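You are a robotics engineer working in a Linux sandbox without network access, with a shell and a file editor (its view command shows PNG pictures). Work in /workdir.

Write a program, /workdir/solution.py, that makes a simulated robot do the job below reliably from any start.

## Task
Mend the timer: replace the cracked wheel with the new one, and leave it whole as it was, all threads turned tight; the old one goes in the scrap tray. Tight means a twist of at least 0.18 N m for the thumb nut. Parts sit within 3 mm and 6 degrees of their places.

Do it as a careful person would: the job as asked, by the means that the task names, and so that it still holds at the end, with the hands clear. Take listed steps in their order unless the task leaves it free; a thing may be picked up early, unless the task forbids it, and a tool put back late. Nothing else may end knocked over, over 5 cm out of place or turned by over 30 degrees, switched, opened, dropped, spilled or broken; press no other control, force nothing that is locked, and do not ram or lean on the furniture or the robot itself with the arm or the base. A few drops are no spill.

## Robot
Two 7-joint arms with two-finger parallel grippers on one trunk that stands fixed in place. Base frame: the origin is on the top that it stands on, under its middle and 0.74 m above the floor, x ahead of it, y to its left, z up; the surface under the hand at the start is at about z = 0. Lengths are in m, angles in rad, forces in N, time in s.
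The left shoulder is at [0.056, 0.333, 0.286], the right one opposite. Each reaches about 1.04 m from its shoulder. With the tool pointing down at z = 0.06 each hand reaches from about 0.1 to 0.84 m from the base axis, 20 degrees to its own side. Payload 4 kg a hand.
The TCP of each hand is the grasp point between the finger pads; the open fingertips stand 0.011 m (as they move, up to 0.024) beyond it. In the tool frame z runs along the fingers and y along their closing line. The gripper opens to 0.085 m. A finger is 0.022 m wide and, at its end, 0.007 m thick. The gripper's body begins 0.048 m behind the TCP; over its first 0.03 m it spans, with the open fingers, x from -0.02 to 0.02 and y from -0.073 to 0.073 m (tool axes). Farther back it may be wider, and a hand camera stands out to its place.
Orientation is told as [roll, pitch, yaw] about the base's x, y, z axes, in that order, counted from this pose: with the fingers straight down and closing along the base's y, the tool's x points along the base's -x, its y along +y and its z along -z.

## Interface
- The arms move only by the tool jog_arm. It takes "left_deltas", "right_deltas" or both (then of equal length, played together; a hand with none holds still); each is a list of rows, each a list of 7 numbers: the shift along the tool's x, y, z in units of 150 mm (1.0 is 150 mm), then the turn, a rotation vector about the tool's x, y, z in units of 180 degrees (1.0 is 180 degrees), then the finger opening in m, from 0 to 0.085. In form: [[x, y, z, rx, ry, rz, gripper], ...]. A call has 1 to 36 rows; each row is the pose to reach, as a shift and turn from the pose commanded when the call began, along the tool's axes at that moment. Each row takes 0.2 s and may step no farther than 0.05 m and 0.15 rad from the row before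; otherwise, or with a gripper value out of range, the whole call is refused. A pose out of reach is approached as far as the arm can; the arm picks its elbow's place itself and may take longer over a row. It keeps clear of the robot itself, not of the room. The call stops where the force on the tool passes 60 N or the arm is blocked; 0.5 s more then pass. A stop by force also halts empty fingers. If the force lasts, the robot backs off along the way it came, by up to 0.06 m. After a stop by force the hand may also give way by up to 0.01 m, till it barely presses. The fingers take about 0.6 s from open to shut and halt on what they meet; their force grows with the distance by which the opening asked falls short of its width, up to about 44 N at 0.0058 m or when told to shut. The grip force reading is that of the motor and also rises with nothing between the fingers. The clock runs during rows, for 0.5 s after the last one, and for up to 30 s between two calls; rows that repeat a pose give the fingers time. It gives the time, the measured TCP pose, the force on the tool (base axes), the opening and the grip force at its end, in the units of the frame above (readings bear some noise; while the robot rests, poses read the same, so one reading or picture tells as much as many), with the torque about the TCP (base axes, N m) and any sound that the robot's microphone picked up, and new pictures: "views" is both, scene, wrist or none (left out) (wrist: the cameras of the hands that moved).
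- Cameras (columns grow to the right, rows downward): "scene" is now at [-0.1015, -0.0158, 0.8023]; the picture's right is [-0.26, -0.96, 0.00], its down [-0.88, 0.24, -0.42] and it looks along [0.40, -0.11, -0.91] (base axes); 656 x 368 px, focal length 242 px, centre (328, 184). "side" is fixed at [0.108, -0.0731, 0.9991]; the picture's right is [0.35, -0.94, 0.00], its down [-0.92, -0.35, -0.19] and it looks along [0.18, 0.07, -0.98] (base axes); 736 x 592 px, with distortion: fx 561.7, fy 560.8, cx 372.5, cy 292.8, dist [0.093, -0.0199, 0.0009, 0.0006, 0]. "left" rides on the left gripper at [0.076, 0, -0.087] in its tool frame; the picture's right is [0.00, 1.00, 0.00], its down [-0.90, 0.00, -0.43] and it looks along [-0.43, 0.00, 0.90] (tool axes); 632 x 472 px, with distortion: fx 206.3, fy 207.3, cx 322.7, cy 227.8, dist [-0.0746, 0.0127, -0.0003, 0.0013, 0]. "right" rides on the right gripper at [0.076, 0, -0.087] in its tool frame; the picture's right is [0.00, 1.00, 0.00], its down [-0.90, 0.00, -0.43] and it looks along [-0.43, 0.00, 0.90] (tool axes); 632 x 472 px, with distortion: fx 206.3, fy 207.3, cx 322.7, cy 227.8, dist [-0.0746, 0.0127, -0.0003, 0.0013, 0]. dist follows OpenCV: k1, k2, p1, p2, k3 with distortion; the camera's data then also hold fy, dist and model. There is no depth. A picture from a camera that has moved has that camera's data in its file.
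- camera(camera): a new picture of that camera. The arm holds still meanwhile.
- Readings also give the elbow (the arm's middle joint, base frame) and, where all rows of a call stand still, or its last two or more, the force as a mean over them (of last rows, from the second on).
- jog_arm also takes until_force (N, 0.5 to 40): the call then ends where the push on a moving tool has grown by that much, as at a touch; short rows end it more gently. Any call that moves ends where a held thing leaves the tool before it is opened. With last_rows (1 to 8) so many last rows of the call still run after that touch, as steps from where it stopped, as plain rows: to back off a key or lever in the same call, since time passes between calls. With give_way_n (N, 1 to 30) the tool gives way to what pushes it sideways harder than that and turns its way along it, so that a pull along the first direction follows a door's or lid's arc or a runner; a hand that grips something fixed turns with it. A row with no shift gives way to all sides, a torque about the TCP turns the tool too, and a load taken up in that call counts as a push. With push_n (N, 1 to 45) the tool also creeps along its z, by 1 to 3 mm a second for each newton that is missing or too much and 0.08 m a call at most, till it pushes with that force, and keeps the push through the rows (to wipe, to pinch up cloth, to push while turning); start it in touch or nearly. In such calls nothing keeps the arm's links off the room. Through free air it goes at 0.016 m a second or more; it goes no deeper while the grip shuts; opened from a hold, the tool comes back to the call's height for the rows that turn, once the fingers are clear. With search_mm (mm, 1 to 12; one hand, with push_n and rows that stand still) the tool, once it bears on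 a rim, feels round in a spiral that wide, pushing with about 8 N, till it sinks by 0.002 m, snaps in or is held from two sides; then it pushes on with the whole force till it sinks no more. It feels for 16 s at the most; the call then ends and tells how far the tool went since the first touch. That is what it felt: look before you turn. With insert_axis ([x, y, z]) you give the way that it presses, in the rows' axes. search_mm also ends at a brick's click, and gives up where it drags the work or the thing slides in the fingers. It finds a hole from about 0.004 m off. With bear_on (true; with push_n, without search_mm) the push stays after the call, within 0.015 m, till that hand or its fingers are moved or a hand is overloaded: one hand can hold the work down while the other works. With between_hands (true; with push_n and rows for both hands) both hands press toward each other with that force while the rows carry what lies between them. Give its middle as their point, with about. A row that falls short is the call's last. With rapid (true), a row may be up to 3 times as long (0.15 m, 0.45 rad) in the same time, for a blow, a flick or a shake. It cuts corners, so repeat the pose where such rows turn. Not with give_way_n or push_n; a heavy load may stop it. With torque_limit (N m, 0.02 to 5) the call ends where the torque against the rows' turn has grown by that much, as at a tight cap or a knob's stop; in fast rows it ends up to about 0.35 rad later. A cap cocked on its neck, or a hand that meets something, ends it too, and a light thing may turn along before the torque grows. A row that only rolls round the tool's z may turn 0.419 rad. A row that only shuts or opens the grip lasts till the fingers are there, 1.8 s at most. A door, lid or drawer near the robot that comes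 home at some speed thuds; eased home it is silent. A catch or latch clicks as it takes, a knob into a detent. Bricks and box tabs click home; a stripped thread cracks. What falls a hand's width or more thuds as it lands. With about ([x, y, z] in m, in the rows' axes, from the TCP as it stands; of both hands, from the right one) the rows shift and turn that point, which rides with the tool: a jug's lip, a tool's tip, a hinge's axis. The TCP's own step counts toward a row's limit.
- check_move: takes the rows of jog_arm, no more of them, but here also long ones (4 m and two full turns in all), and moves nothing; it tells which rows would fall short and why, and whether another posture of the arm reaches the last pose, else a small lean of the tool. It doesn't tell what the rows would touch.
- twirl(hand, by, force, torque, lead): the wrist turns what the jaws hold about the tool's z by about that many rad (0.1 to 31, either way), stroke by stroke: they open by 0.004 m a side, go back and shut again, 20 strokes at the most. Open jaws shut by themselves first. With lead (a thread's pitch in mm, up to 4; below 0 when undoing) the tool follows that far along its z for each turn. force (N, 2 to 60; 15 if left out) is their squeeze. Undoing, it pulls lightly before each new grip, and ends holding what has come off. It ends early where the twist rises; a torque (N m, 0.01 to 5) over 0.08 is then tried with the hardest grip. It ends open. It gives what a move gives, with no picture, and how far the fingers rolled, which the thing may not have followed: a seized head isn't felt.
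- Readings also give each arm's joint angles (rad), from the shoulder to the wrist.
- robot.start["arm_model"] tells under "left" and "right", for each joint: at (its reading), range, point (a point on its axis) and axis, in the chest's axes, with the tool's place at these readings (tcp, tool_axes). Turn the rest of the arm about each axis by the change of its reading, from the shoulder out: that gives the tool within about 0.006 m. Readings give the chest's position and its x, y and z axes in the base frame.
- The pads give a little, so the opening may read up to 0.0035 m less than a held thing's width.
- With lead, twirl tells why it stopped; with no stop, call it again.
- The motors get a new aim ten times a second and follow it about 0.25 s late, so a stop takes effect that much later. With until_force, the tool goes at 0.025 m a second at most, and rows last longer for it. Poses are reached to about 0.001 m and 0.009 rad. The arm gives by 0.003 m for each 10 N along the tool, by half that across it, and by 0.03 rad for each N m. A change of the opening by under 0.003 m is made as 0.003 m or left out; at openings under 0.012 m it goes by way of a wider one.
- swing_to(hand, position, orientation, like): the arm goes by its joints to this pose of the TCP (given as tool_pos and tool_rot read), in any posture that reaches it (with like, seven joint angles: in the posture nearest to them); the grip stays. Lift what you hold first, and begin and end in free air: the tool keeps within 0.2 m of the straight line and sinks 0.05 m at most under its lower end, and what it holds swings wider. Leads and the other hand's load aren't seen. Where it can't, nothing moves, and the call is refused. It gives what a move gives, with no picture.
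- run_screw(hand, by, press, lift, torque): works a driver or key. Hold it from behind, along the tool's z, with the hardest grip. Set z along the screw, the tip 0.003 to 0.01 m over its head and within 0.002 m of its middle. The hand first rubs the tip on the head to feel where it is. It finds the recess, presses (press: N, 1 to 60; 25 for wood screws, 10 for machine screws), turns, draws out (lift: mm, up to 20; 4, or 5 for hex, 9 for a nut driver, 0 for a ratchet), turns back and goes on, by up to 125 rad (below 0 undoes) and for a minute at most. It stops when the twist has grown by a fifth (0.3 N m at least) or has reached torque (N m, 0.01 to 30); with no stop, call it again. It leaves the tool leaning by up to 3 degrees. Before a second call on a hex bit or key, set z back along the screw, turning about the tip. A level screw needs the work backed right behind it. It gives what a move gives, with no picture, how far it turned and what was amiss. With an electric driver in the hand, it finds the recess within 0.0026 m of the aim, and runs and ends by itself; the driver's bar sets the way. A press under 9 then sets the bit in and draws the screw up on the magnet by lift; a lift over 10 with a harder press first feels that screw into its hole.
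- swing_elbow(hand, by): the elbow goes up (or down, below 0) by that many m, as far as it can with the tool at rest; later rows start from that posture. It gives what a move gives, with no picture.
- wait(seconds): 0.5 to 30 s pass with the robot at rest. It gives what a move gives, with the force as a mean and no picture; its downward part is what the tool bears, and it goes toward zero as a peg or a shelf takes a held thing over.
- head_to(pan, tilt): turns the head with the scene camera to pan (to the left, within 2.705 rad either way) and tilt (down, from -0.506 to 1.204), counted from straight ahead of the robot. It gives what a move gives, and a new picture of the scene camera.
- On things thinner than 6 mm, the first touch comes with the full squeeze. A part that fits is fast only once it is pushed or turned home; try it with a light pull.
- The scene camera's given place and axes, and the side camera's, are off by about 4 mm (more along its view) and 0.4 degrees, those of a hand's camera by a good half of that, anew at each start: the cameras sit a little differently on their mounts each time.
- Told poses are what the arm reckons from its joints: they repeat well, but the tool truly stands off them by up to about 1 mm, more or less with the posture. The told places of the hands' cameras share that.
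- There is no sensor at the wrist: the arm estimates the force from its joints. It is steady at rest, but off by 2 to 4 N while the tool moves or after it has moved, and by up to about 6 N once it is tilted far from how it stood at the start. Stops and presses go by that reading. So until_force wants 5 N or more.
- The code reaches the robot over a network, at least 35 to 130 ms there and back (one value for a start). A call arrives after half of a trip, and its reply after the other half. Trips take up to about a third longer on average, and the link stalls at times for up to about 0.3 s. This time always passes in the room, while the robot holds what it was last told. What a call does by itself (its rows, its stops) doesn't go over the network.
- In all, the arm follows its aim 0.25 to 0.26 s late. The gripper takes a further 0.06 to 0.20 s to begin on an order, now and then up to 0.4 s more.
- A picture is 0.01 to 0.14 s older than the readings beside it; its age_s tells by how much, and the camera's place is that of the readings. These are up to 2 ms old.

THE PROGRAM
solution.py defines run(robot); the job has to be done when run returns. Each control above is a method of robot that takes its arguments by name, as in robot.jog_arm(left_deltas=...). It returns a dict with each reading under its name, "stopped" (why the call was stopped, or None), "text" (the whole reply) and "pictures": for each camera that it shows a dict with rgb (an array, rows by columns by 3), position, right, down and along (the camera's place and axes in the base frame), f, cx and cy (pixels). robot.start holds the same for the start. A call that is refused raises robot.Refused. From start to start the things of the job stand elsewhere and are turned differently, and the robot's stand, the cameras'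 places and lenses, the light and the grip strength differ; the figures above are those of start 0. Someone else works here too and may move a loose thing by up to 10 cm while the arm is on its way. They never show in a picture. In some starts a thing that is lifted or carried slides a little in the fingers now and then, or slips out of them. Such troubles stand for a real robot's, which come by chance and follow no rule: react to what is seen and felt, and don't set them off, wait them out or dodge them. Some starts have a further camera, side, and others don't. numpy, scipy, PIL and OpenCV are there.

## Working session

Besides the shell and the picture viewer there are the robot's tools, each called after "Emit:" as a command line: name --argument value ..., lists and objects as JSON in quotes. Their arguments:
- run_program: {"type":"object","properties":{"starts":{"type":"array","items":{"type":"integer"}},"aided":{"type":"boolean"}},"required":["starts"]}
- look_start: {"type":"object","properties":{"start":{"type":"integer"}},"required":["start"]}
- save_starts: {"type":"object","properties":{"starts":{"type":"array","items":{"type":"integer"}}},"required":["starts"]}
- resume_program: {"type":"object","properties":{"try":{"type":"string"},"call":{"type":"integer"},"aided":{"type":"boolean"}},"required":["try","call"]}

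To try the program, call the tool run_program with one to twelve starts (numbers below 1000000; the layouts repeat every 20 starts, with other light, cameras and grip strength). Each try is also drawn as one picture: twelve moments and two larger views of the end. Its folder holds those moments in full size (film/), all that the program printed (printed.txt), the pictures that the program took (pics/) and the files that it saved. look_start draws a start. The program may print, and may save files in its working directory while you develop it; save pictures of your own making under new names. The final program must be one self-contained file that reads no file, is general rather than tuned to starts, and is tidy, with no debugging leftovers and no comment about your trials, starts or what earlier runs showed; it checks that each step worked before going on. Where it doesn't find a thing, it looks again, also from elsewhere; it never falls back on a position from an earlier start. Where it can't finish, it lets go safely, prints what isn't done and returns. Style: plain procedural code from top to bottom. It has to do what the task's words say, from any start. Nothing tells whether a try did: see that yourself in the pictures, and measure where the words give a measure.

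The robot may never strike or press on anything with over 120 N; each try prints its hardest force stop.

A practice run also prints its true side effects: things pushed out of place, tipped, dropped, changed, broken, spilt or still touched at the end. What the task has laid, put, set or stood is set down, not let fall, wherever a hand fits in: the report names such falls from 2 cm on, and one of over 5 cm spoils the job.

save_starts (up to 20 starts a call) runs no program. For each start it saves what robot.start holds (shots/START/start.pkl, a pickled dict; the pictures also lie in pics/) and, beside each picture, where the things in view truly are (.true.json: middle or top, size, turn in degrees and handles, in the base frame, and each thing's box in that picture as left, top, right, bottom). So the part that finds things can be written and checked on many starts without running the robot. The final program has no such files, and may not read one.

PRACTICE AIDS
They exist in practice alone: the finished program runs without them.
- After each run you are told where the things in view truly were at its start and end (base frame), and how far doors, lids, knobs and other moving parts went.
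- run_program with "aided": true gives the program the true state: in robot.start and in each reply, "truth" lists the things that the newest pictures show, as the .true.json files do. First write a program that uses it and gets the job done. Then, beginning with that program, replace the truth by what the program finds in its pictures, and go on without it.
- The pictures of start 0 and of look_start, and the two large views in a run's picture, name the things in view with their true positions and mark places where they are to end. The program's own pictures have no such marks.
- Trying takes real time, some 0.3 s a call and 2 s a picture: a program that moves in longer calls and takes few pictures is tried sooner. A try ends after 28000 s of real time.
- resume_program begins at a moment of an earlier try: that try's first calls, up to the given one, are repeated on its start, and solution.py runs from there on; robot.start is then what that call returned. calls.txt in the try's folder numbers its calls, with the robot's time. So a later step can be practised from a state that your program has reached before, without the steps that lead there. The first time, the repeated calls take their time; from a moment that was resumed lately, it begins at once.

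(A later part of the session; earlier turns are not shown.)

```bash
cd /workdir && sed -n 960,1415p dev/main.py
```

```text
                   for offset in np.linspace(-0.08, 0.08, 17)]
    elif lies == "on edge":
        choices = [(wrap(part["turn"] + turn, -70, 180), 0.0, turn / 1000) for turn in (0, 90)]
    elif apart(within_reach(at), at) > 0.008:
        base = BASE["left"] if apart(at, BASE["left"]) < KEEP_OFF["left"] else BASE["right"]
        choices = [(max(wrap(heading(base - at) + turn, -150, 360), -230), 0.0, abs(turn) / 1000) for turn in (-30, 0, 30)]
    else:
        choices = [(easy - turn, 0.0, abs(turn - 90) / 5000) for turn in range(0, 181, 15)]
    yaw, offset, hindered = best_grip(part, choices)
    if hindered > 0.6 * part["height"] and at[2] < 0.02 and lies != "on edge":
        drag_clear(part)
        return
    lean_for(at + spin(yaw) @ [offset, 0, 0], yaw)
    grab(part, yaw, offset)
    if lies == "upside down":
        stand_on_edge(part)
    elif lies == "on edge" and S["now"]["right_width"] > 0.85 * part["size"][1]:
        tip_over(part, *tipping_spot(part))
    else:
        put_down(part, *free_spot(part))


def fitting_grips(part):
    """The grips on a part that lies flat with which it can be set into the timer."""
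    easy = easy_yaw(part["at"])
    if part is S["bridge"]:
        return [(wrap(part["turn"], easy - 70, 180), 0.0, 0.0)]
    if part["colour"] != "orange":
        return [(easy - turn, 0.0, turn / 5000) for turn in range(0, 181, 15)]
    grips = [(wrap(part["turn"] + skew, -90, 180) + turned, 0.0, abs(skew) / 2000 + abs(turned) / 18000)
             for skew in range(-30, 31, 5) for turned in (-180, 0, 180)]
    return [grip for grip in grips if -225 < grip[0] < easy + 40]


def fetch(part):
    """Find a loose part and pick it up, unless it is on its pin. Tell whether it is held."""
    for _ in range(7):
        lies = locate(part)
        note("LIES", part["name"], lies, part["at"])  #D
        if lies == "on its pin":
            return False
        if lies == "flat":
            yaw, _, hindered = best_grip(part, fitting_grips(part))
            if hindered < 0.003:
                break
        lay_out(part, lies)
    else:
        raise Trouble(f"the {part['name']} can not be got to lie flat and free")
    part["skew"] = wrap(yaw - part["turn"], *((-120, 360) if part["colour"] == "black" else (0, 180)))
    S["tried"].append((part["at"], yaw))
    reach_for(part, part["at"], yaw)
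    close_on(part)
    S["tried"].clear()
    position, axes = measured()
    take(part, (part["at"] - position) @ axes[:, 0])
    rise()
    return True


def put_down(part, spot, yaw, anyhow=False):
    """Carry the held part to a spot and set it down there; with anyhow, also on something else."""
    mark_table(spot, 0.015, 0, S["free"])
    go(at_height(spot, aim()[2]) + spin(yaw) @ [S["offset"], 0, 0], yaw)
    if not (lower(spot[2] + part["hold"] + 0.008) or lower(spot[2] + part["hold"] - 0.014, 0.0015)):
        raise Trouble(f"the {part['name']} found nothing to stand on")
    note("put down at", round(tcp()[2] - part["hold"], 4))  #D
    if tcp()[2] > spot[2] + part["hold"] + 0.024 and not anyhow:
        raise Trouble(f"something lies where the {part['name']} was to go")
    part["at"], part["turn"] = np.array(spot), yaw - part["skew"]
    let_go()


# ---------------------------------------------------------------- taking apart

def hold_timer():
    """Press the left hand's shut fingers on the bridge, leaning away from the knob."""
    axes = spin(S["timer yaw"] + 45) @ pitch(45) @ spin(-45) @ DOWN
    place = on_timer(0, 0.043, 0.06) - 0.024 * axes[:, 2]
    move("left", place + [0.02, 0.1, 0.22], DOWN, 0.0)
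    S["left out"] = [(place + 0.02 * UP, axes), (place + 0.1 * UP, axes), S["aim"]["left"]]
    move("left", place + 0.1 * UP, axes)
    move("left", place + 0.012 * UP, axes, step=0.01)
    move("left", place - 0.01 * UP, axes, step=0.002, until_force=6)
    for _ in range(12):
        if push("left") > 28:
            break
        move("left", S["aim"]["left"][0] - 0.002 * UP, axes)
    if push("left") < 28 or abs(measured("left")[0][2] - place[2]) > 0.005:
        raise Trouble("the left hand does not bear on the bridge")


def withdraw_left():
    """Take the left hand back along the way that it came, with the right one out of its way."""
    if S["left out"]:
        go(on_timer(0, -0.12, 0.125))
    while S["left out"]:
        move("left", *S["left out"].pop(0), step=0.015)
    if apart(S["aim"]["left"][0], REST["left"]) > 0.01:
        move("left", at_height(S["aim"]["left"][0], REST["left"][2]), DOWN)
        move("left", REST["left"], DOWN)


def slide_timer(knob, goal):
    """Slide the timer over the table by its knob until its middle is at goal."""
    for _ in range(3):
        if apart(S["timer"], goal) < 0.004:
            return
        reach_for(knob, seat_of(knob), wrap(heading(goal - S["timer"]) + 90, -60, 180))
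        close_on(knob)
        for _ in range(6):
            if apart(tcp(), goal) < 0.0015 or apart(aim(), tcp()) > 0.025:
                break
            go(aim() + at_height(goal - tcp(), 0), step=0.003)
        S["timer"] = at_height(tcp(), 0)
        go(at_height(tcp(), aim()[2]), step=0.003)
        let_go()
        check_timer()
    raise Trouble("the timer does not slide")


def bring_within_reach(knob):
    """Slide the timer a little if its left nut is too near the left arm's base."""
    nut = on_timer(0, STUD, 0)
    shift = within_reach(nut) - nut
    if np.linalg.norm(shift) > 0.01:
        S.setdefault("stood at", S["timer"])
        slide_timer(knob, S["timer"] + shift)


def pull_off(knob):
    """Pull the knob off its arbor while the left hand holds the timer down."""
    yaw = knob["yaw"] + S["timer yaw"]
    go(on_timer(0, -0.12, 0.18), yaw, gap_for(knob))
    hold_timer()
    go(on_timer(0, 0, 0.14))
    line_up(seat_of(knob) + knob["hold"] * UP, yaw)
    close_on(knob)
    knob["at"], start = seat_of(knob), tcp()[2]
    while not (heard("pop") or tcp()[2] > start + 0.008 and push() > -8):
        if push() < -50 or aim()[2] > start + 0.035:
            go(at_height(aim(), start), step=0.003)
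            raise Trouble("the knob does not come off")
        go(aim() + 0.002 * UP)
    take(knob)
    go(at_height(aim(), 0.125), step=0.012)
    withdraw_left()


def unscrew(nut):
    """Turn a nut back, stroke by stroke, until it follows a light lift."""
    reach_for(nut, seat_of(nut), STROKE[1])
    for stroke in range(18):
        roll(STROKE[0], 0.0, rise=LEAD if stroke < 10 else 0.0)
        check_grip(nut)
        if stroke >= 9:
            nut["at"], start, height = seat_of(nut), aim(), tcp()[2]
            go(start + 0.005 * UP)
            if tcp()[2] > height + 0.0025 and push() > -8:
                take(nut)
                return
            go(start)
        roll(STROKE[1], gap_for(nut))
    raise Trouble(f"the {nut['name']} does not come off")


def lift_off(part):
    reach_for(part, seat_of(part), part["yaw"] + S["timer yaw"])
    close_on(part)
    part["at"] = seat_of(part)
    take(part)


def view_tray():
    """Bring the tray's pose up to date from close by. Give the last picture."""
    for _ in range(3):
        expected = S["tray"]["at"]
        view = within_reach(at_height(expected, CARRY + 0.02) + [0.04, 0, 0])
        go(view, easy_yaw(view), rest=1)
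        picture = look()
        found = trays(picture)
        if not found:
            break
        S["tray"] = min(found, key=lambda blob: apart(blob["at"], expected))
        note("tray", S["tray"])  #D
        if apart(S["tray"]["at"], expected) < 0.012:
            return picture
    raise Trouble("the scrap tray is not where it was")


def in_tray(wheel):
    """Tell whether the wheel is seen to lie in the tray."""
    found = patches(view_tray(), wheel, TRAY_FLOOR + wheel["height"] / 2)
    offsets = [spin(-S["tray"]["yaw"]) @ (blob["at"] - S["tray"]["at"]) for blob in found]
    note("in tray", offsets)  #D
    return any(np.all(abs(offset[:2]) < (TRAY_SIZE - wheel["size"]) / 2 + 0.004) for offset in offsets)


def take_out(part, loosen):
    """Get hold of a part that is to come out of the timer, wherever it is by now."""
    if part["at"] is None or not fetch(part):
        check_timer()
        part["skew"] = 0.0
        loosen(part)
        rise()


def remove(part, loosen):
    """Take a part out of the timer and lay it on the table."""
    next(overviews(S["timer"]))
    take_out(part, loosen)
    put_down(part, *free_spot(part))


def scrap(wheel):
    """Take the cracked wheel out and set it down in the scrap tray."""
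    find_tray()
    if S["failures"] > 1 and in_tray(wheel):
        return
    take_out(wheel, lift_off)
    view_tray()
    spot = at_height(S["tray"]["at"], TRAY_FLOOR)
    yaw = wrap(S["tray"]["yaw"] + 90, easy_yaw(spot) - 70, 180)
    lean_for(spot, yaw)
    put_down(wheel, spot, yaw)
    if not in_tray(wheel):
        raise Trouble("the cracked wheel is not seen in the tray")


# ---------------------------------------------------------------- putting together

def insert(part, yaw):
    """Lower the held part onto its pin. It may have slid down a little in the fingers."""
    check_timer()
    home = seat_of(part) + spin(yaw) @ [S["offset"], 0, part["hold"]]
    highest = home[2] + max(part["slack"] + 0.002, 0.0075)
    go(at_height(home, CARRY), yaw)
    line_up(home + (part["entry"] + 0.006) * UP, yaw)
    lower(home[2] - 0.003, 0.002)
    note("lowered", part["name"], (tcp() - home) * 1e3)  #D
    if tcp()[2] > highest:
        play("right", [[0.0] * 7] * 3, S["aim"]["right"], push_n=10, search_mm=4)
        S["aim"]["right"] = measured()
        lower(home[2] - 0.003, 0.002)
        note("searched", part["name"], (tcp() - home) * 1e3)  #D
    if tcp()[2] > highest:
        raise Trouble(f"the {part['name']} did not go onto its pin")
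    part["at"], S["held"] = None, None


def seen_height(part):
    """How far the part is seen to stand over its seat. If it is not on its pin, it counts as loose."""
    height = height_on_pin(part)
    if height is None:
        part["at"] = seat_of(part)
        raise Trouble(f"the {part['name']} is not seen in its place")
    return height


def set_on(part):
    """Set a loose part on its pin, turned as the timer had it."""
    if part["at"] is not None and fetch(part):
        insert(part, np.clip(S["timer yaw"] + part["yaw"] + part["skew"], STROKE[1], 60))
        let_go()
    else:
        check_timer()


def fit_wheel(wheel):
    """Set the new wheel on the arbor, and turn it until its lines run along the timer."""
    set_on(wheel)
    for _ in range(5):
        seen_height(wheel)
        yaw = S["timer yaw"] + wheel["yaw"]
        askew = np.clip(wrap(wheel["turn"] - yaw, 0, 180), -24, 24)
        if abs(askew) < 3:
            return
        reach_for(wheel, seat_of(wheel), yaw + askew / 2)
        close_on(wheel)
        go(aim(), yaw - askew / 2)
        let_go()
    raise Trouble("the new wheel does not turn into line")


def fit_bridge(bridge):
    set_on(bridge)
    seen_height(bridge)


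def screw_on(nut):
    """Set a nut on its stud, run it down in long strokes and turn it tight."""
    if nut["at"] is not None and fetch(nut):
        insert(nut, STROKE[0])
        if tcp()[2] < nut["seat"] + nut["hold"] + 0.0025:
            nut["at"] = seat_of(nut)
            take(nut)
            rise()
            stand_on_edge(nut)
            raise Trouble(f"the {nut['name']} slid down over the thread, as it does upside down")
        if apart(tcp(), seat_of(nut)) > 0.0015:
            go(aim(), grip=gap_for(nut))
            go(at_height(seat_of(nut), aim()[2]))
    else:
        check_timer()
        reach_for(nut, seat_of(nut) + max(seen_height(nut), 0) * UP, STROKE[0])
    home, z = seat_of(nut) + nut["hold"] * UP, tcp()[2]
    while z > home[2] + 0.0015:
        z -= LEAD
        resisted = roll(STROKE[1], 0.0, rise=z - aim()[2], step=17, torque_limit=0.4)
        check_grip(nut)
        roll(STROKE[0], gap_for(nut))
        go(at_height(home, z), STROKE[0])
        if resisted:
            break
    for _ in range(5):
        go(aim(), np.mean(STROKE), gap_for(nut))
        go(home + 0.0005 * UP)
        reply = call("twirl", hand="right", by=9.0, force=25, torque=TIGHT, lead=1.0)
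        S["aim"]["right"] = measured()
        if "torque asked" in (reply["stopped"] or ""):
            break
    else:
        raise Trouble(f"the {nut['name']} does not get tight")
    rise()
    if abs(seen_height(nut)) > 0.002:
        raise Trouble(f"the {nut['name']} is not down on the bridge")


def press_on(knob):
    """Set the knob on the arbor and press it home with the shut fingertips."""
    set_on(knob)
    top = seat_of(knob) + 0.046 * UP
    go(at_height(top, CARRY + 0.01), grip=0.0)
    if not lower(top[2] - 0.004, 0.002):
        knob["at"] = seat_of(knob)
        raise Trouble("the knob is not on its arbor")
    while not heard("snap"):
        if push() > 52 or aim()[2] < top[2] - 0.035:
            raise Trouble("the knob does not snap home")
        go(aim() - 0.0015 * UP)
    note("snapped", push(), tcp())  #D
    go(at_height(top, CARRY + 0.01), step=0.004)


def slide_back(knob):
    if "stood at" in S:
        check_timer()
        slide_timer(knob, S["stood at"])


# ---------------------------------------------------------------- the job

def make_safe():
    """Leave both hands empty and clear of the work, with anything held laid on the table."""
    for attempt in range(4):
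        try:
            if attempt:
                S["lean"] = np.eye(3)
            if attempt > 1 and aim()[2] < CARRY - 0.001:
                go(aim() + 0.03 * UP + 0.05 * at_height(REST["right"] - aim(), 0), step=0.005)
            if S["held"]:
                rise()
            else:
                let_go()
            withdraw_left()
            if S["held"]:
                S["lean"] = np.eye(3)
                put_down(S["held"], *free_spot(S["held"]), anyhow=attempt > 0)
            if S["failures"] > 1:
                rest_right()
            return
        except (Trouble, S["robot"].Refused) as trouble:
            print(trouble)


def take_posture(hand):
    """Swing an arm into its working posture, with the hand at its place of rest."""
    call("swing_to", hand=hand, position=list(REST[hand]), orientation=[0.0] * 3, like=list(POSTURE[hand]))
    S["aim"][hand] = measured(hand)


def rest_right():
    """Take the right hand up and away, by its joints if the straight way fails."""
    try:
        go(within_reach(at_height(aim(), REST["right"][2])))
        go(REST["right"], 0, OPEN)
    except Trouble:
        if tcp()[2] < CARRY + 0.05:
            raise
    take_posture("right")


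def get_ready():
    for hand in REST:
        position = S["aim"][hand][0]
        move(hand, [position[0] - 0.04, position[1], max(position[2], 0.35)], DOWN)
    move("left", REST["left"], DOWN)
    take_posture("left")
    call("head_to", pan=0.0, tilt=1.15)


def begin(robot):
    """Note the robot's state and the parts of the job."""
    knob = dict(KNOB, name="knob", along=0.0)
    nuts = [dict(NUT, name="right nut", along=-STUD), dict(NUT, name="left nut", along=STUD)]
    bridge = dict(BRIDGE, name="bridge", along=0.0)
    old = dict(WHEEL, name="cracked wheel", colour="yellow", along=0.0)
    new = dict(WHEEL, name="new wheel", colour="orange", along=0.0)
    S.clear()
    S.update(robot=robot, now=robot.start, held=None, lean=np.eye(3), tray={}, tried=[], failures=0,
             parts=[knob, *nuts, bridge, old, new], bridge=bridge)
    S["left out"] = []
    S["aim"] = {hand: measured(hand) for hand in REST}
    S["grip"] = {hand: OPEN for hand in REST}
    for part in S["parts"]:
        part.update(at=None, turn=0.0, skew=0.0)        # at is None while it is in the timer
    new["at"] = AREA
    return S["parts"]


def run(robot):
    knob, right_nut, left_nut, bridge, old, new = begin(robot)
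    steps = [("raise the hands", get_ready),
             ("find the timer", study_timer),
             ("find the scrap tray", find_tray),
             ("find the new wheel", seek, new),
             ("bring the timer within reach", bring_within_reach, knob),
             ("take the knob off", remove, knob, pull_off),
             ("take the right nut off", remove, right_nut, unscrew),
             ("take the left nut off", remove, left_nut, unscrew),
             ("take the bridge off", remove, bridge, lift_off),
             ("put the cracked wheel in the scrap tray", scrap, old),
             ("fit the new wheel", fit_wheel, new),
             ("fit the bridge", fit_bridge, bridge),
             ("screw the left nut on", screw_on, left_nut),
             ("screw the right nut on", screw_on, right_nut),
             ("press the knob on", press_on, knob),
             ("slide the timer back", slide_back, knob)]
    while steps and S["failures"] < 7 and not S["held"]:
        name, step, *arguments = steps[0]
        note("=====", name)  #D
        try:
            step(*arguments)
            steps, S["failures"] = steps[1:], 0
        except (Trouble, robot.Refused) as trouble:
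            print(f"{name}: {trouble}")
            note("!!!!!", trouble)  #D
            S["failures"] += 1
            make_safe()
    try:
        if S["held"]:
            lower(0.015)
        let_go()
        rest_right()
    except (Trouble, robot.Refused) as trouble:
        print(trouble)
    print("Not done: " + "; ".join(step[0] for step in steps) if steps else "The timer is mended.")
```

```bash
cd /workdir && cat dev/harness.py dev/t_chaos.py dev/t_flip.py dev/ctx /tmp/ed.py; ls /tmp/*.py; nproc
```

```text
# ---- dev harness
np.set_printoptions(precision=4, suppress=True, linewidth=220)
def note(*a):
    with open("log.txt", "a") as f: print("   ", *a, file=f)
_run = run
class Spy:
    def __init__(s, r): s.r, s.start, s.Refused, s.n, s.last = r, r.start, r.Refused, 0, {}
    def __getattr__(s, name):
        def f(**kw):
            s.n += 1
            r = getattr(s.r, name)(**kw)
            out = f"#{s.n} {name}"
            if name != "camera" and "t" in r:
                h = "left" if "left_deltas" in kw else "right"
                rows = kw.get(h + "_deltas", [])
                out = f"#{s.n} {name[:4]} {h[0]}{len(rows)} t{r['t']} {r[h+'_tool_pos']} {r[h+'_tool_rot']} F{r[h+'_contact_force']} Mz {r[h+'_moment'][2]} w {r[h+'_width']} q{np.round(r[h+'_joint angles'],1)[[0,1,3,6]]} " + " ".join(k for k in kw if k not in ("left_deltas", "right_deltas", "seconds"))
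                if r["stopped"]: out += " STOP " + r["stopped"][:60]
                out += " ".join(" >>" + l for l in r["text"].split("\n") if not l.startswith(("t:", "left_", "left joints", "chest", "head", "right_", "right joints", "stopped", "stops so")) and l != r["stopped"])
            for i, t in enumerate(r.get("truth") or []):
                if "centre" not in t: continue
                v = (t["centre"], t["yaw"], t["tilt"])
                if v not in s.last.setdefault(t["name"], []):
                    s.last[t["name"]] = (s.last[t["name"]] + [v])[-2 if t["name"] == "thumb nut" else -1:]
                    out += f"\n        TRUE {t['name']} {v}"
            with open("log.txt", "a") as fh: print(out, file=fh)
            return r
        return f
def run(robot):
    import traceback
    try: _run(Spy(robot))
    except Exception: print(traceback.format_exc())
_job = _run
_go, _ud = go, upside_down
C = {}
def go(position, yaw=None, grip=None, **options):
    part = S["held"]
    if part and C["drops"].get(part["name"]) and apart(position, aim()) > 0.04 and not options.get("until_force") and C["rng"].random() < 0.45:
        C["drops"][part["name"]] -= 1
        share = C["rng"].random()
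        y = hand_yaw() if yaw is None else yaw
        _go(aim() + share * (np.array(position) - aim()), hand_yaw() + share * (y - hand_yaw()))
        note("FORCED DROP", part["name"], tcp())
        print("forced drop", part["name"])
        S["robot"].jog_arm(right_deltas=[[0, 0, 0, 0, 0, 0, min(S["width"] + 0.008, 0.085)]])
        return _go(position, yaw, 0.0, **options)
    return _go(position, yaw, grip, **options)
def upside_down(pictures, part):
    if part["name"] == C["flip"]:
        C["flip"] = None; note("FORCED FLIP"); print("forced flip", part["name"]); return True
    return _ud(pictures, part)
def _run(robot):
    C["rng"] = rng = np.random.default_rng(int(np.asarray(robot.start["pictures"]["right"]["rgb"]).sum()))
    C["flip"] = rng.choice(["knob", "left nut", "right nut", "new wheel", "none", "none"])
    C["drops"] = {n: 1 for n in rng.choice(["knob", "left nut", "right nut", "new wheel", "bridge", "cracked wheel"], 3, replace=False)}
    _job(robot)
def attempt(name, f, *a):
    for S["failures"] in range(7):
        note("=====", name)
        try:
            f(*a); S["failures"] = 0; return True
        except (Trouble, S["robot"].Refused) as t:
            print(name, t); note("!!!!!", t); S["failures"] += 1; make_safe()
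    return False
def _run(robot):
    knob, rn, ln, bridge, old, new = begin(robot)
    get_ready(); study_timer(); find_tray(); seek(new)
    attempt("knob off", remove, knob, pull_off)
    attempt("nut off", remove, rn, unscrew)
    def relay(part):
        fetch(part); put_down(part, *free_spot(part))
    for part in (new, knob, rn):
        S["force flip"] = True
        attempt("flip " + part["name"], relay, part)
    attempt("nut on", screw_on, rn)
#!/bin/bash
# ctx run n before after : context round the n-th trouble
f=/workdir/runs/$1/log.txt; l=$(grep -n '!!!!!' $f | sed -n ${2}p | cut -d: -f1)
sed -n $((l-$3)),$((l+$4))p $f | grep -v "gear\|mark \|line_up" | sed 's/ Mz [-0-9.]*//; s/right hand out of reach, approached as far as the arm can/OOR/; s/stopped in row/row/; s/(right hand)//' | cut -c1-${5:-190}
P='/workdir/dev/main.py'
src=open(P).read()
def rep(a,b,n=1):
    global src
    assert src.count(a)>=1,('missing',a)
    assert n!=1 or src.count(a)==1,('many',a)
    src=src.replace(a,b)
def between(a,b,new):
    global src
    i=src.index(a); j=src.index(b,i+1)
    src=src[:i]+new+src[j:]
def save(): open(P,'w').write(src)
/tmp/a.py
/tmp/c.py
/tmp/crop.py
/tmp/e.py
/tmp/e1.py
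/tmp/e2.py
/tmp/e3.py
/tmp/e4.py
/tmp/e5.py
/tmp/ed.py
/tmp/k.py
/tmp/lay.py
/tmp/m.py
/tmp/o.py
/tmp/o2.py
/tmp/o3.py
/tmp/o4.py
/tmp/o5.py
/tmp/r.py
/tmp/slips.py
/tmp/t.py
/tmp/z.py
/tmp/z2.py
/tmp/z3.py
2
```

```bash
cd /workdir && dev/build dev/t_chaos.py
```

```text
1472 solution.py
```

Emit:
run_program --starts '[0,11,12,15,1,3,6,7,9,18]' --aided true

```text
start 0: the program ran to its end; ended at 1299 s after 621 calls; force stops 0; side effects: none; picture: runs/019_start0/film.png
truly, at the start (base frame, m): timer bridge middle [0.24, 0.1, 0.05], turned -90.0 degrees; ratchet gear middle [0.24, 0.145, 0.037], turned -90.0 degrees; new wheel middle [0.372, -0.067, 0.007], turned 174.0 degrees; timer gear middle [0.24, 0.053, 0.037], turned -90.0 degrees; thumb nut middle [0.24, 0.18, 0.061], turned -90.0 degrees; thumb nut middle [0.24, 0.02, 0.061], turned -90.0 degrees; winding knob middle [0.24, 0.1, 0.066], turned -90.0 degrees; cracked wheel middle [0.24, 0.1, 0.037], turned -90.0 degrees; meter scrap top [0.27, -0.23, 0.004], turned -90.0 degrees; leaflet middle [0.586, 0.009, 0.133], turned -87.0 degrees; scrap tray middle [0.27, -0.23, 0.015], turned -90.0 degrees; token timer chassis middle [0.24, 0.1, 0.034], turned -90.0 degrees
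truly, at the end (base frame, m): timer bridge middle [0.238, 0.1, 0.05], turned -90.0 degrees; ratchet gear middle [0.239, 0.144, 0.037], turned -90.0 degrees; new wheel middle [0.239, 0.099, 0.037], turned -89.0 degrees; timer gear middle [0.239, 0.052, 0.037], turned -90.0 degrees; thumb nut middle [0.239, 0.179, 0.061], turned 2.0 degrees; thumb nut middle [0.239, 0.019, 0.061], turned 148.0 degrees; winding knob middle [0.285, 0.093, 0.045], turned -88.0 degrees; cracked wheel middle [0.269, -0.23, 0.011], turned 0.0 degrees; meter scrap top [0.27, -0.23, 0.004], turned -90.0 degrees; leaflet middle [0.586, 0.009, 0.133], turned -87.0 degrees; scrap tray middle [0.27, -0.23, 0.015], turned -90.0 degrees; repairs book middle [0.6, 0.62, 0.007], turned -10.0 degrees; token timer chassis middle [0.239, 0.099, 0.034], turned -90.0 degrees
forced drop new wheel
fit the new wheel: the new wheel slipped out of the fingers
forced drop left nut
screw the left nut on: the left nut slipped out of the fingers
forced drop knob
press the knob on: the knob slipped out of the fingers
press the knob on: the knob is not where it was seen
press the knob on: the knob is not where it was seen
press the knob on: the knob is not where it was seen
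press the knob on: the knob is not where it was seen
press the knob on: the knob is not where it was seen
press the knob on: the knob is not where it was seen
Not done: press the knob on; slide the timer back

start 11: the program ran to its end; ended at 746 s after 412 calls; force stops 0; side effects: meter wheel on the floor; picture: runs/019_start11/film.png
truly, at the start (base frame, m): timer bridge middle [0.29, 0.15, 0.05], turned -90.0 degrees; ratchet gear middle [0.29, 0.195, 0.037], turned -90.0 degrees; new wheel middle [0.28, -0.012, 0.007], turned -61.0 degrees; timer gear middle [0.29, 0.103, 0.037], turned -90.0 degrees; thumb nut middle [0.29, 0.23, 0.061], turned -90.0 degrees; thumb nut middle [0.29, 0.07, 0.061], turned -90.0 degrees; winding knob middle [0.29, 0.15, 0.066], turned -90.0 degrees; cracked wheel middle [0.29, 0.15, 0.037], turned -90.0 degrees; meter scrap top [0.32, -0.18, 0.004], turned -90.0 degrees; scrap tray middle [0.32, -0.18, 0.015], turned -90.0 degrees; leaflet middle [0.551, 0.211, 0.133], turned -102.0 degrees; token timer chassis middle [0.29, 0.15, 0.034], turned -90.0 degrees; repairs book middle [0.65, 0.67, 0.007], turned -10.0 degrees
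truly, at the end (base frame, m): timer bridge middle [0.18, 0.17, 0.004], turned -90.0 degrees; ratchet gear middle [0.29, 0.194, 0.037], turned -90.0 degrees; new wheel middle [-1.757, -0.216, -0.733], turned -84.0 degrees; timer gear middle [0.29, 0.102, 0.037], turned -90.0 degrees; thumb nut middle [0.21, -0.089, 0.007], turned -23.0 degrees; thumb nut middle [0.379, -0.03, 0.007], turned 109.0 degrees; winding knob middle [0.19, -0.01, 0.011], turned -145.0 degrees; cracked wheel middle [0.318, -0.18, 0.011], turned -4.0 degrees; meter scrap top [0.32, -0.18, 0.004], turned -90.0 degrees; scrap tray middle [0.32, -0.18, 0.015], turned -90.0 degrees; repairs book middle [0.65, 0.67, 0.007], turned -10.0 degrees; porch mug middle [0.65, -0.4, 0.048], turned 50.0 degrees
forced drop left nut
take the left nut off: the left nut slipped out of the fingers
take the left nut off: the left nut slipped out of the fingers
forced drop bridge
take the bridge off: the bridge slipped out of the fingers
take the bridge off: the fingers did not close on the bridge
put the cracked wheel in the scrap tray: the cracked wheel slipped out of the fingers
forced drop new wheel
fit the new wheel: the new wheel slipped out of the fingers
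fit the new wheel: the new wheel is not in sight
fit the new wheel: the new wheel is not in sight
fit the new wheel: the new wheel is not in sight
fit the new wheel: the new wheel is not in sight
fit the new wheel: the new wheel is not in sight
fit the new wheel: the new wheel is not in sight
Not done: fit the new wheel; fit the bridge; screw the left nut on; screw the right nut on; press the knob on; slide the timer back

start 12: the program ran to its end; ended at 1517 s after 708 calls; force stops 0; side effects: none; picture: runs/019_start12/film.png
truly, at the start (base frame, m): timer bridge middle [0.24, 0.05, 0.05], turned -90.0 degrees; ratchet gear middle [0.24, 0.095, 0.037], turned -90.0 degrees; new wheel middle [0.376, 0.038, 0.007], turned 94.0 degrees; timer gear middle [0.24, 0.003, 0.037], turned -90.0 degrees; thumb nut middle [0.24, 0.13, 0.061], turned -90.0 degrees; thumb nut middle [0.24, -0.03, 0.061], turned -90.0 degrees; winding knob middle [0.24, 0.05, 0.066], turned -90.0 degrees; cracked wheel middle [0.24, 0.05, 0.037], turned -90.0 degrees; meter scrap top [0.177, -0.137, 0.004], turned 179.0 degrees; leaflet middle [0.525, 0.078, 0.133], turned -89.0 degrees; token timer chassis middle [0.24, 0.05, 0.034], turned -90.0 degrees; scrap tray middle [0.177, -0.137, 0.015], turned 179.0 degrees
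truly, at the end (base frame, m): timer bridge middle [0.241, 0.048, 0.05], turned -90.0 degrees; ratchet gear middle [0.24, 0.092, 0.037], turned -90.0 degrees; new wheel middle [0.241, 0.048, 0.037], turned -90.0 degrees; timer gear middle [0.24, 0.001, 0.037], turned -90.0 degrees; thumb nut middle [0.24, 0.127, 0.061], turned 80.0 degrees; thumb nut middle [0.24, -0.033, 0.061], turned 144.0 degrees; winding knob middle [0.24, 0.047, 0.066], turned -88.0 degrees; cracked wheel middle [0.176, -0.138, 0.011], turned -90.0 degrees; meter scrap top [0.177, -0.137, 0.004], turned 179.0 degrees; leaflet middle [0.525, 0.078, 0.133], turned -89.0 degrees; scrap tray middle [0.177, -0.137, 0.015], turned 179.0 degrees; repairs book middle [0.6, 0.57, 0.007], turned -10.0 degrees; token timer chassis middle [0.24, 0.047, 0.034], turned -90.0 degrees
take the left nut off: the left nut slipped out of the fingers
forced drop new wheel
fit the new wheel: the new wheel slipped out of the fingers
fit the new wheel: the fingers did not close on the new wheel
screw the left nut on: the left nut slipped out of the fingers
screw the left nut on: the left nut slid down over the thread, as it does upside down
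forced flip right nut
forced drop right nut
screw the right nut on: the right nut slipped out of the fingers
screw the right nut on: the right nut slid down over the thread, as it does upside down
The timer is mended.

start 15: the program ran to its end; ended at 1203 s after 569 calls; force stops 0; side effects: none; picture: runs/019_start15/film.png
truly, at the start (base frame, m): timer bridge middle [0.19, 0.2, 0.05], turned -90.0 degrees; ratchet gear middle [0.19, 0.245, 0.037], turned -90.0 degrees; new wheel middle [0.251, 0.011, 0.007], turned 48.0 degrees; timer gear middle [0.19, 0.153, 0.037], turned -90.0 degrees; thumb nut middle [0.19, 0.28, 0.061], turned -90.0 degrees; thumb nut middle [0.19, 0.12, 0.061], turned -90.0 degrees; winding knob middle [0.19, 0.2, 0.066], turned -90.0 degrees; cracked wheel middle [0.19, 0.2, 0.037], turned -90.0 degrees; meter scrap top [0.22, -0.13, 0.004], turned -90.0 degrees; leaflet middle [0.463, 0.081, 0.133], turned -92.0 degrees; scrap tray middle [0.22, -0.13, 0.015], turned -90.0 degrees; repairs book middle [0.55, 0.72, 0.007], turned -10.0 degrees; token timer chassis middle [0.19, 0.2, 0.034], turned -90.0 degrees
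truly, at the end (base frame, m): timer bridge middle [0.187, 0.201, 0.05], turned -88.0 degrees; ratchet gear middle [0.187, 0.245, 0.037], turned -88.0 degrees; new wheel middle [0.188, 0.201, 0.037], turned 93.0 degrees; timer gear middle [0.19, 0.154, 0.037], turned -88.0 degrees; thumb nut middle [0.185, 0.281, 0.061], turned -119.0 degrees; thumb nut middle [0.191, 0.121, 0.061], turned 150.0 degrees; winding knob middle [0.188, 0.201, 0.066], turned -36.0 degrees; cracked wheel middle [0.219, -0.13, 0.011], turned 0.0 degrees; meter scrap top [0.22, -0.13, 0.004], turned -90.0 degrees; leaflet middle [0.472, 0.086, 0.133], turned -93.0 degrees; porch mug middle [0.55, -0.35, 0.048], turned 50.0 degrees; scrap tray middle [0.22, -0.13, 0.015], turned -90.0 degrees; repairs book middle [0.55, 0.72, 0.007], turned -10.0 degrees
forced drop knob
take the knob off: the knob slipped out of the fingers
forced drop left nut
take the left nut off: the left nut slipped out of the fingers
The timer is mended.

start 1: the program ran to its end; ended at 1504 s after 708 calls; force stops 0; side effects: none; picture: runs/019_start1/film.png
truly, at the start (base frame, m): timer bridge middle [0.29, 0.1, 0.05], turned -90.0 degrees; new wheel middle [0.274, -0.071, 0.007], turned 118.0 degrees; timer gear middle [0.29, 0.053, 0.037], turned -90.0 degrees; thumb nut middle [0.29, 0.18, 0.061], turned -90.0 degrees; thumb nut middle [0.29, 0.02, 0.061], turned -90.0 degrees; winding knob middle [0.29, 0.1, 0.066], turned -90.0 degrees; cracked wheel middle [0.29, 0.1, 0.037], turned -90.0 degrees; meter scrap top [0.32, -0.23, 0.004], turned -90.0 degrees; leaflet middle [0.521, 0.179, 0.133], turned -84.0 degrees; scrap tray middle [0.32, -0.23, 0.015], turned -90.0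 degrees; token timer chassis middle [0.29, 0.1, 0.034], turned -90.0 degrees; porch mug middle [0.65, -0.45, 0.048], turned 50.0 degrees
truly, at the end (base frame, m): timer bridge middle [0.288, 0.102, 0.05], turned -89.0 degrees; new wheel middle [0.288, 0.102, 0.037], turned 90.0 degrees; timer gear middle [0.289, 0.054, 0.037], turned -89.0 degrees; thumb nut middle [0.288, 0.182, 0.061], turned -118.0 degrees; thumb nut middle [0.289, 0.022, 0.061], turned -172.0 degrees; winding knob middle [0.288, 0.102, 0.066], turned -126.0 degrees; cracked wheel middle [0.321, -0.229, 0.011], turned -1.0 degrees; meter scrap top [0.32, -0.23, 0.004], turned -90.0 degrees; scrap tray middle [0.32, -0.23, 0.015], turned -90.0 degrees; token timer chassis middle [0.288, 0.102, 0.034], turned -89.0 degrees; leaflet middle [0.528, 0.183, 0.133], turned -84.0 degrees; repairs book middle [0.65, 0.62, 0.007], turned -10.0 degrees
forced drop new wheel
fit the new wheel: the new wheel slipped out of the fingers
fit the new wheel: the new wheel is not seen in its place
forced flip right nut
screw the right nut on: the right nut slid down over the thread, as it does upside down
forced drop knob
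press the knob on: the knob slipped out of the fingers
The timer is mended.

start 3: the program ran to its end; ended at 1768 s after 883 calls; force stops 0; side effects: none; picture: runs/019_start3/film.png
truly, at the start (base frame, m): timer bridge middle [0.29, 0.1, 0.05], turned -90.0 degrees; ratchet gear middle [0.29, 0.145, 0.037], turned -90.0 degrees; new wheel middle [0.202, -0.06, 0.007], turned 115.0 degrees; timer gear middle [0.29, 0.053, 0.037], turned -90.0 degrees; thumb nut middle [0.29, 0.18, 0.061], turned -90.0 degrees; thumb nut middle [0.29, 0.02, 0.061], turned -90.0 degrees; winding knob middle [0.29, 0.1, 0.066], turned -90.0 degrees; cracked wheel middle [0.29, 0.1, 0.037], turned -90.0 degrees; meter scrap top [0.32, -0.23, 0.004], turned -90.0 degrees; leaflet middle [0.558, 0.199, 0.133], turned -80.0 degrees; scrap tray middle [0.32, -0.23, 0.015], turned -90.0 degrees; token timer chassis middle [0.29, 0.1, 0.034], turned -90.0 degrees
truly, at the end (base frame, m): timer bridge middle [0.289, 0.099, 0.05], turned -90.0 degrees; ratchet gear middle [0.289, 0.144, 0.037], turned -90.0 degrees; new wheel middle [0.289, 0.099, 0.037], turned -86.0 degrees; timer gear middle [0.289, 0.052, 0.037], turned -90.0 degrees; thumb nut middle [0.289, 0.179, 0.061], turned 135.0 degrees; thumb nut middle [0.289, 0.019, 0.061], turned 134.0 degrees; winding knob middle [0.289, 0.099, 0.066], turned -137.0 degrees; cracked wheel middle [0.32, -0.23, 0.011], turned 0.0 degrees; meter scrap top [0.32, -0.23, 0.004], turned -90.0 degrees; scrap tray middle [0.32, -0.23, 0.015], turned -90.0 degrees; token timer chassis middle [0.289, 0.099, 0.034], turned -90.0 degrees; repairs book middle [0.65, 0.62, 0.007], turned -10.0 degrees; leaflet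 middle [0.558, 0.199, 0.133], turned -80.0 degrees
forced drop knob
take the knob off: the knob slipped out of the fingers
take the knob off: the fingers did not close on the knob
take the knob off: the fingers did not close on the knob
forced flip knob
take the knob off: the knob slipped out of the fingers
take the bridge off: the bridge slipped out of the fingers
take the bridge off: the fingers did not close on the bridge
forced drop new wheel
fit the new wheel: the new wheel slipped out of the fingers
fit the new wheel: the fingers did not close on the new wheel
fit the new wheel: the fingers did not close on the new wheel
The timer is mended.

start 6: the program ran to its end; ended at 1338 s after 631 calls; force stops 0; side effects: none; picture: runs/019_start6/film.png
truly, at the start (base frame, m): timer bridge middle [0.24, 0.1, 0.05], turned -90.0 degrees; ratchet gear middle [0.24, 0.145, 0.037], turned -90.0 degrees; new wheel middle [0.121, 0.054, 0.007], turned 138.0 degrees; timer gear middle [0.24, 0.053, 0.037], turned -90.0 degrees; thumb nut middle [0.24, 0.18, 0.061], turned -90.0 degrees; thumb nut middle [0.24, 0.02, 0.061], turned -90.0 degrees; winding knob middle [0.24, 0.1, 0.066], turned -90.0 degrees; cracked wheel middle [0.24, 0.1, 0.037], turned -90.0 degrees; meter scrap top [0.185, -0.172, 0.004], turned -8.0 degrees; leaflet middle [0.472, 0.018, 0.133], turned -84.0 degrees; token timer chassis middle [0.24, 0.1, 0.034], turned -90.0 degrees; repairs book middle [0.6, 0.62, 0.007], turned -10.0 degrees; scrap tray middle [0.185, -0.172, 0.015], turned -8.0 degrees
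truly, at the end (base frame, m): timer bridge middle [0.239, 0.099, 0.05], turned -91.0 degrees; ratchet gear middle [0.24, 0.144, 0.037], turned -90.0 degrees; new wheel middle [0.239, 0.099, 0.037], turned 88.0 degrees; timer gear middle [0.239, 0.053, 0.037], turned -92.0 degrees; thumb nut middle [0.24, 0.179, 0.061], turned -90.0 degrees; thumb nut middle [0.239, 0.019, 0.061], turned -4.0 degrees; winding knob middle [0.239, 0.099, 0.066], turned 152.0 degrees; cracked wheel middle [0.181, -0.175, 0.011], turned -98.0 degrees; meter scrap top [0.185, -0.172, 0.004], turned -8.0 degrees; leaflet middle [0.472, 0.018, 0.133], turned -84.0 degrees; scrap tray middle [0.185, -0.172, 0.015], turned -8.0 degrees; repairs book middle [0.6, 0.62, 0.007], turned -10.0 degrees; token timer chassis middle [0.239, 0.099, 0.034], turned -90.0 degrees
forced drop bridge
take the bridge off: the bridge slipped out of the fingers
fit the new wheel: the fingers did not close on the new wheel
forced drop left nut
screw the left nut on: the left nut slipped out of the fingers
forced drop right nut
screw the right nut on: the right nut slipped out of the fingers
forced flip knob
The timer is mended.

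start 7: the program ran to its end; ended at 1621 s after 762 calls; force stops 0; side effects: none; picture: runs/019_start7/film.png
truly, at the start (base frame, m): timer bridge middle [0.29, 0.1, 0.05], turned -90.0 degrees; ratchet gear middle [0.29, 0.145, 0.037], turned -90.0 degrees; new wheel middle [0.409, 0.114, 0.007], turned -4.0 degrees; timer gear middle [0.29, 0.053, 0.037], turned -90.0 degrees; thumb nut middle [0.29, 0.18, 0.061], turned -90.0 degrees; thumb nut middle [0.29, 0.02, 0.061], turned -90.0 degrees; winding knob middle [0.29, 0.1, 0.066], turned -90.0 degrees; cracked wheel middle [0.29, 0.1, 0.037], turned -90.0 degrees; meter scrap top [0.214, -0.12, 0.004], turned 162.0 degrees; token timer chassis middle [0.29, 0.1, 0.034], turned -90.0 degrees; leaflet middle [0.623, 0.073, 0.133], turned -87.0 degrees; scrap tray middle [0.214, -0.12, 0.015], turned 162.0 degrees; repairs book middle [0.65, 0.62, 0.007], turned -10.0 degrees
truly, at the end (base frame, m): timer bridge middle [0.289, 0.099, 0.05], turned -90.0 degrees; ratchet gear middle [0.29, 0.144, 0.037], turned -90.0 degrees; new wheel middle [0.289, 0.099, 0.037], turned 90.0 degrees; timer gear middle [0.289, 0.052, 0.037], turned -90.0 degrees; thumb nut middle [0.29, 0.179, 0.061], turned -92.0 degrees; thumb nut middle [0.289, 0.019, 0.061], turned 97.0 degrees; winding knob middle [0.29, 0.099, 0.066], turned -90.0 degrees; cracked wheel middle [0.214, -0.12, 0.011], turned -107.0 degrees; meter scrap top [0.214, -0.12, 0.004], turned 162.0 degrees; scrap tray middle [0.214, -0.12, 0.015], turned 162.0 degrees; leaflet middle [0.623, 0.073, 0.133], turned -87.0 degrees; token timer chassis middle [0.29, 0.099, 0.034], turned -90.0 degrees; repairs book middle [0.65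, 0.62, 0.007], turned -10.0 degrees
forced drop left nut
take the left nut off: the left nut slipped out of the fingers
forced drop bridge
take the bridge off: the bridge slipped out of the fingers
take the bridge off: the fingers did not close on the bridge
forced drop new wheel
fit the new wheel: the new wheel slipped out of the fingers
screw the left nut on: the left nut slid down over the thread, as it does upside down
forced flip right nut
screw the right nut on: the right nut slid down over the thread, as it does upside down
The timer is mended.

start 9: the program ran to its end; ended at 939 s after 449 calls; force stops 0; side effects: none; picture: runs/019_start9/film.png
truly, at the start (base frame, m): timer bridge middle [0.29, 0.15, 0.05], turned -90.0 degrees; new wheel middle [0.197, -0.118, 0.007], turned -20.0 degrees; timer gear middle [0.29, 0.103, 0.037], turned -90.0 degrees; thumb nut middle [0.29, 0.23, 0.061], turned -90.0 degrees; thumb nut middle [0.29, 0.07, 0.061], turned -90.0 degrees; winding knob middle [0.29, 0.15, 0.066], turned -90.0 degrees; cracked wheel middle [0.29, 0.15, 0.037], turned -90.0 degrees; meter scrap top [0.32, -0.18, 0.004], turned -90.0 degrees; leaflet middle [0.534, 0.153, 0.133], turned -97.0 degrees; scrap tray middle [0.32, -0.18, 0.015], turned -90.0 degrees; token timer chassis middle [0.29, 0.15, 0.034], turned -90.0 degrees
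truly, at the end (base frame, m): timer bridge middle [0.291, 0.149, 0.05], turned -89.0 degrees; new wheel middle [0.291, 0.149, 0.037], turned -90.0 degrees; timer gear middle [0.291, 0.102, 0.037], turned -90.0 degrees; thumb nut middle [0.29, 0.229, 0.061], turned 98.0 degrees; thumb nut middle [0.291, 0.069, 0.061], turned 131.0 degrees; winding knob middle [0.291, 0.149, 0.066], turned -89.0 degrees; cracked wheel middle [0.321, -0.18, 0.011], turned 0.0 degrees; meter scrap top [0.32, -0.18, 0.004], turned -90.0 degrees; scrap tray middle [0.32, -0.18, 0.015], turned -90.0 degrees; leaflet middle [0.534, 0.153, 0.133], turned -97.0 degrees; repairs book middle [0.65, 0.67, 0.007], turned -10.0 degrees; porch mug middle [0.65, -0.4, 0.048], turned 50.0 degrees
forced drop left nut
take the left nut off: the left nut slipped out of the fingers
The timer is mended.

start 18: the program ran to its end; ended at 251 s after 161 calls; force stops 0; side effects: none; picture: runs/019_start18/film.png
truly, at the start (base frame, m): timer bridge middle [0.29, 0.1, 0.05], turned -90.0 degrees; ratchet gear middle [0.29, 0.145, 0.037], turned -90.0 degrees; new wheel middle [0.321, -0.061, 0.007], turned -123.0 degrees; timer gear middle [0.29, 0.053, 0.037], turned -90.0 degrees; thumb nut middle [0.29, 0.18, 0.061], turned -90.0 degrees; thumb nut middle [0.29, 0.02, 0.061], turned -90.0 degrees; winding knob middle [0.29, 0.1, 0.066], turned -90.0 degrees; cracked wheel middle [0.29, 0.1, 0.037], turned -90.0 degrees; meter scrap top [0.32, -0.23, 0.004], turned -90.0 degrees; leaflet middle [0.547, 0.02, 0.133], turned -98.0 degrees; token timer chassis middle [0.29, 0.1, 0.034], turned -90.0 degrees; scrap tray middle [0.32, -0.23, 0.015], turned -90.0 degrees
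truly, at the end (base frame, m): timer bridge middle [0.291, 0.099, 0.05], turned -90.0 degrees; ratchet gear middle [0.291, 0.144, 0.037], turned -90.0 degrees; new wheel middle [0.321, -0.061, 0.007], turned -123.0 degrees; timer gear middle [0.291, 0.052, 0.037], turned -90.0 degrees; thumb nut middle [0.291, 0.179, 0.061], turned -90.0 degrees; thumb nut middle [0.291, 0.019, 0.061], turned -90.0 degrees; winding knob middle [0.291, 0.077, 0.065], turned -93.0 degrees; cracked wheel middle [0.291, 0.099, 0.037], turned -90.0 degrees; meter scrap top [0.32, -0.23, 0.004], turned -90.0 degrees; leaflet middle [0.568, 0.016, 0.133], turned -93.0 degrees; scrap tray middle [0.32, -0.23, 0.015], turned -90.0 degrees; token timer chassis middle [0.291, 0.099, 0.034], turned -90.0 degrees; repairs book middle [0.65, 0.62, 0.007], turned -10.0 degrees
forced drop knob
take the knob off: the knob slipped out of the fingers
take the knob off: the knob is caught on something
take the knob off: the knob is not where it was seen
take the knob off: the knob is not where it was seen
take the knob off: the knob is not where it was seen
take the knob off: the knob is not where it was seen
take the knob off: the knob is not where it was seen
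Not done: take the knob off; take the right nut off; take the left nut off; take the bridge off; put the cracked wheel in the scrap tray; fit the new wheel; fit the bridge; screw the left nut on; screw the right nut on; press the knob on; slide the timer back
```

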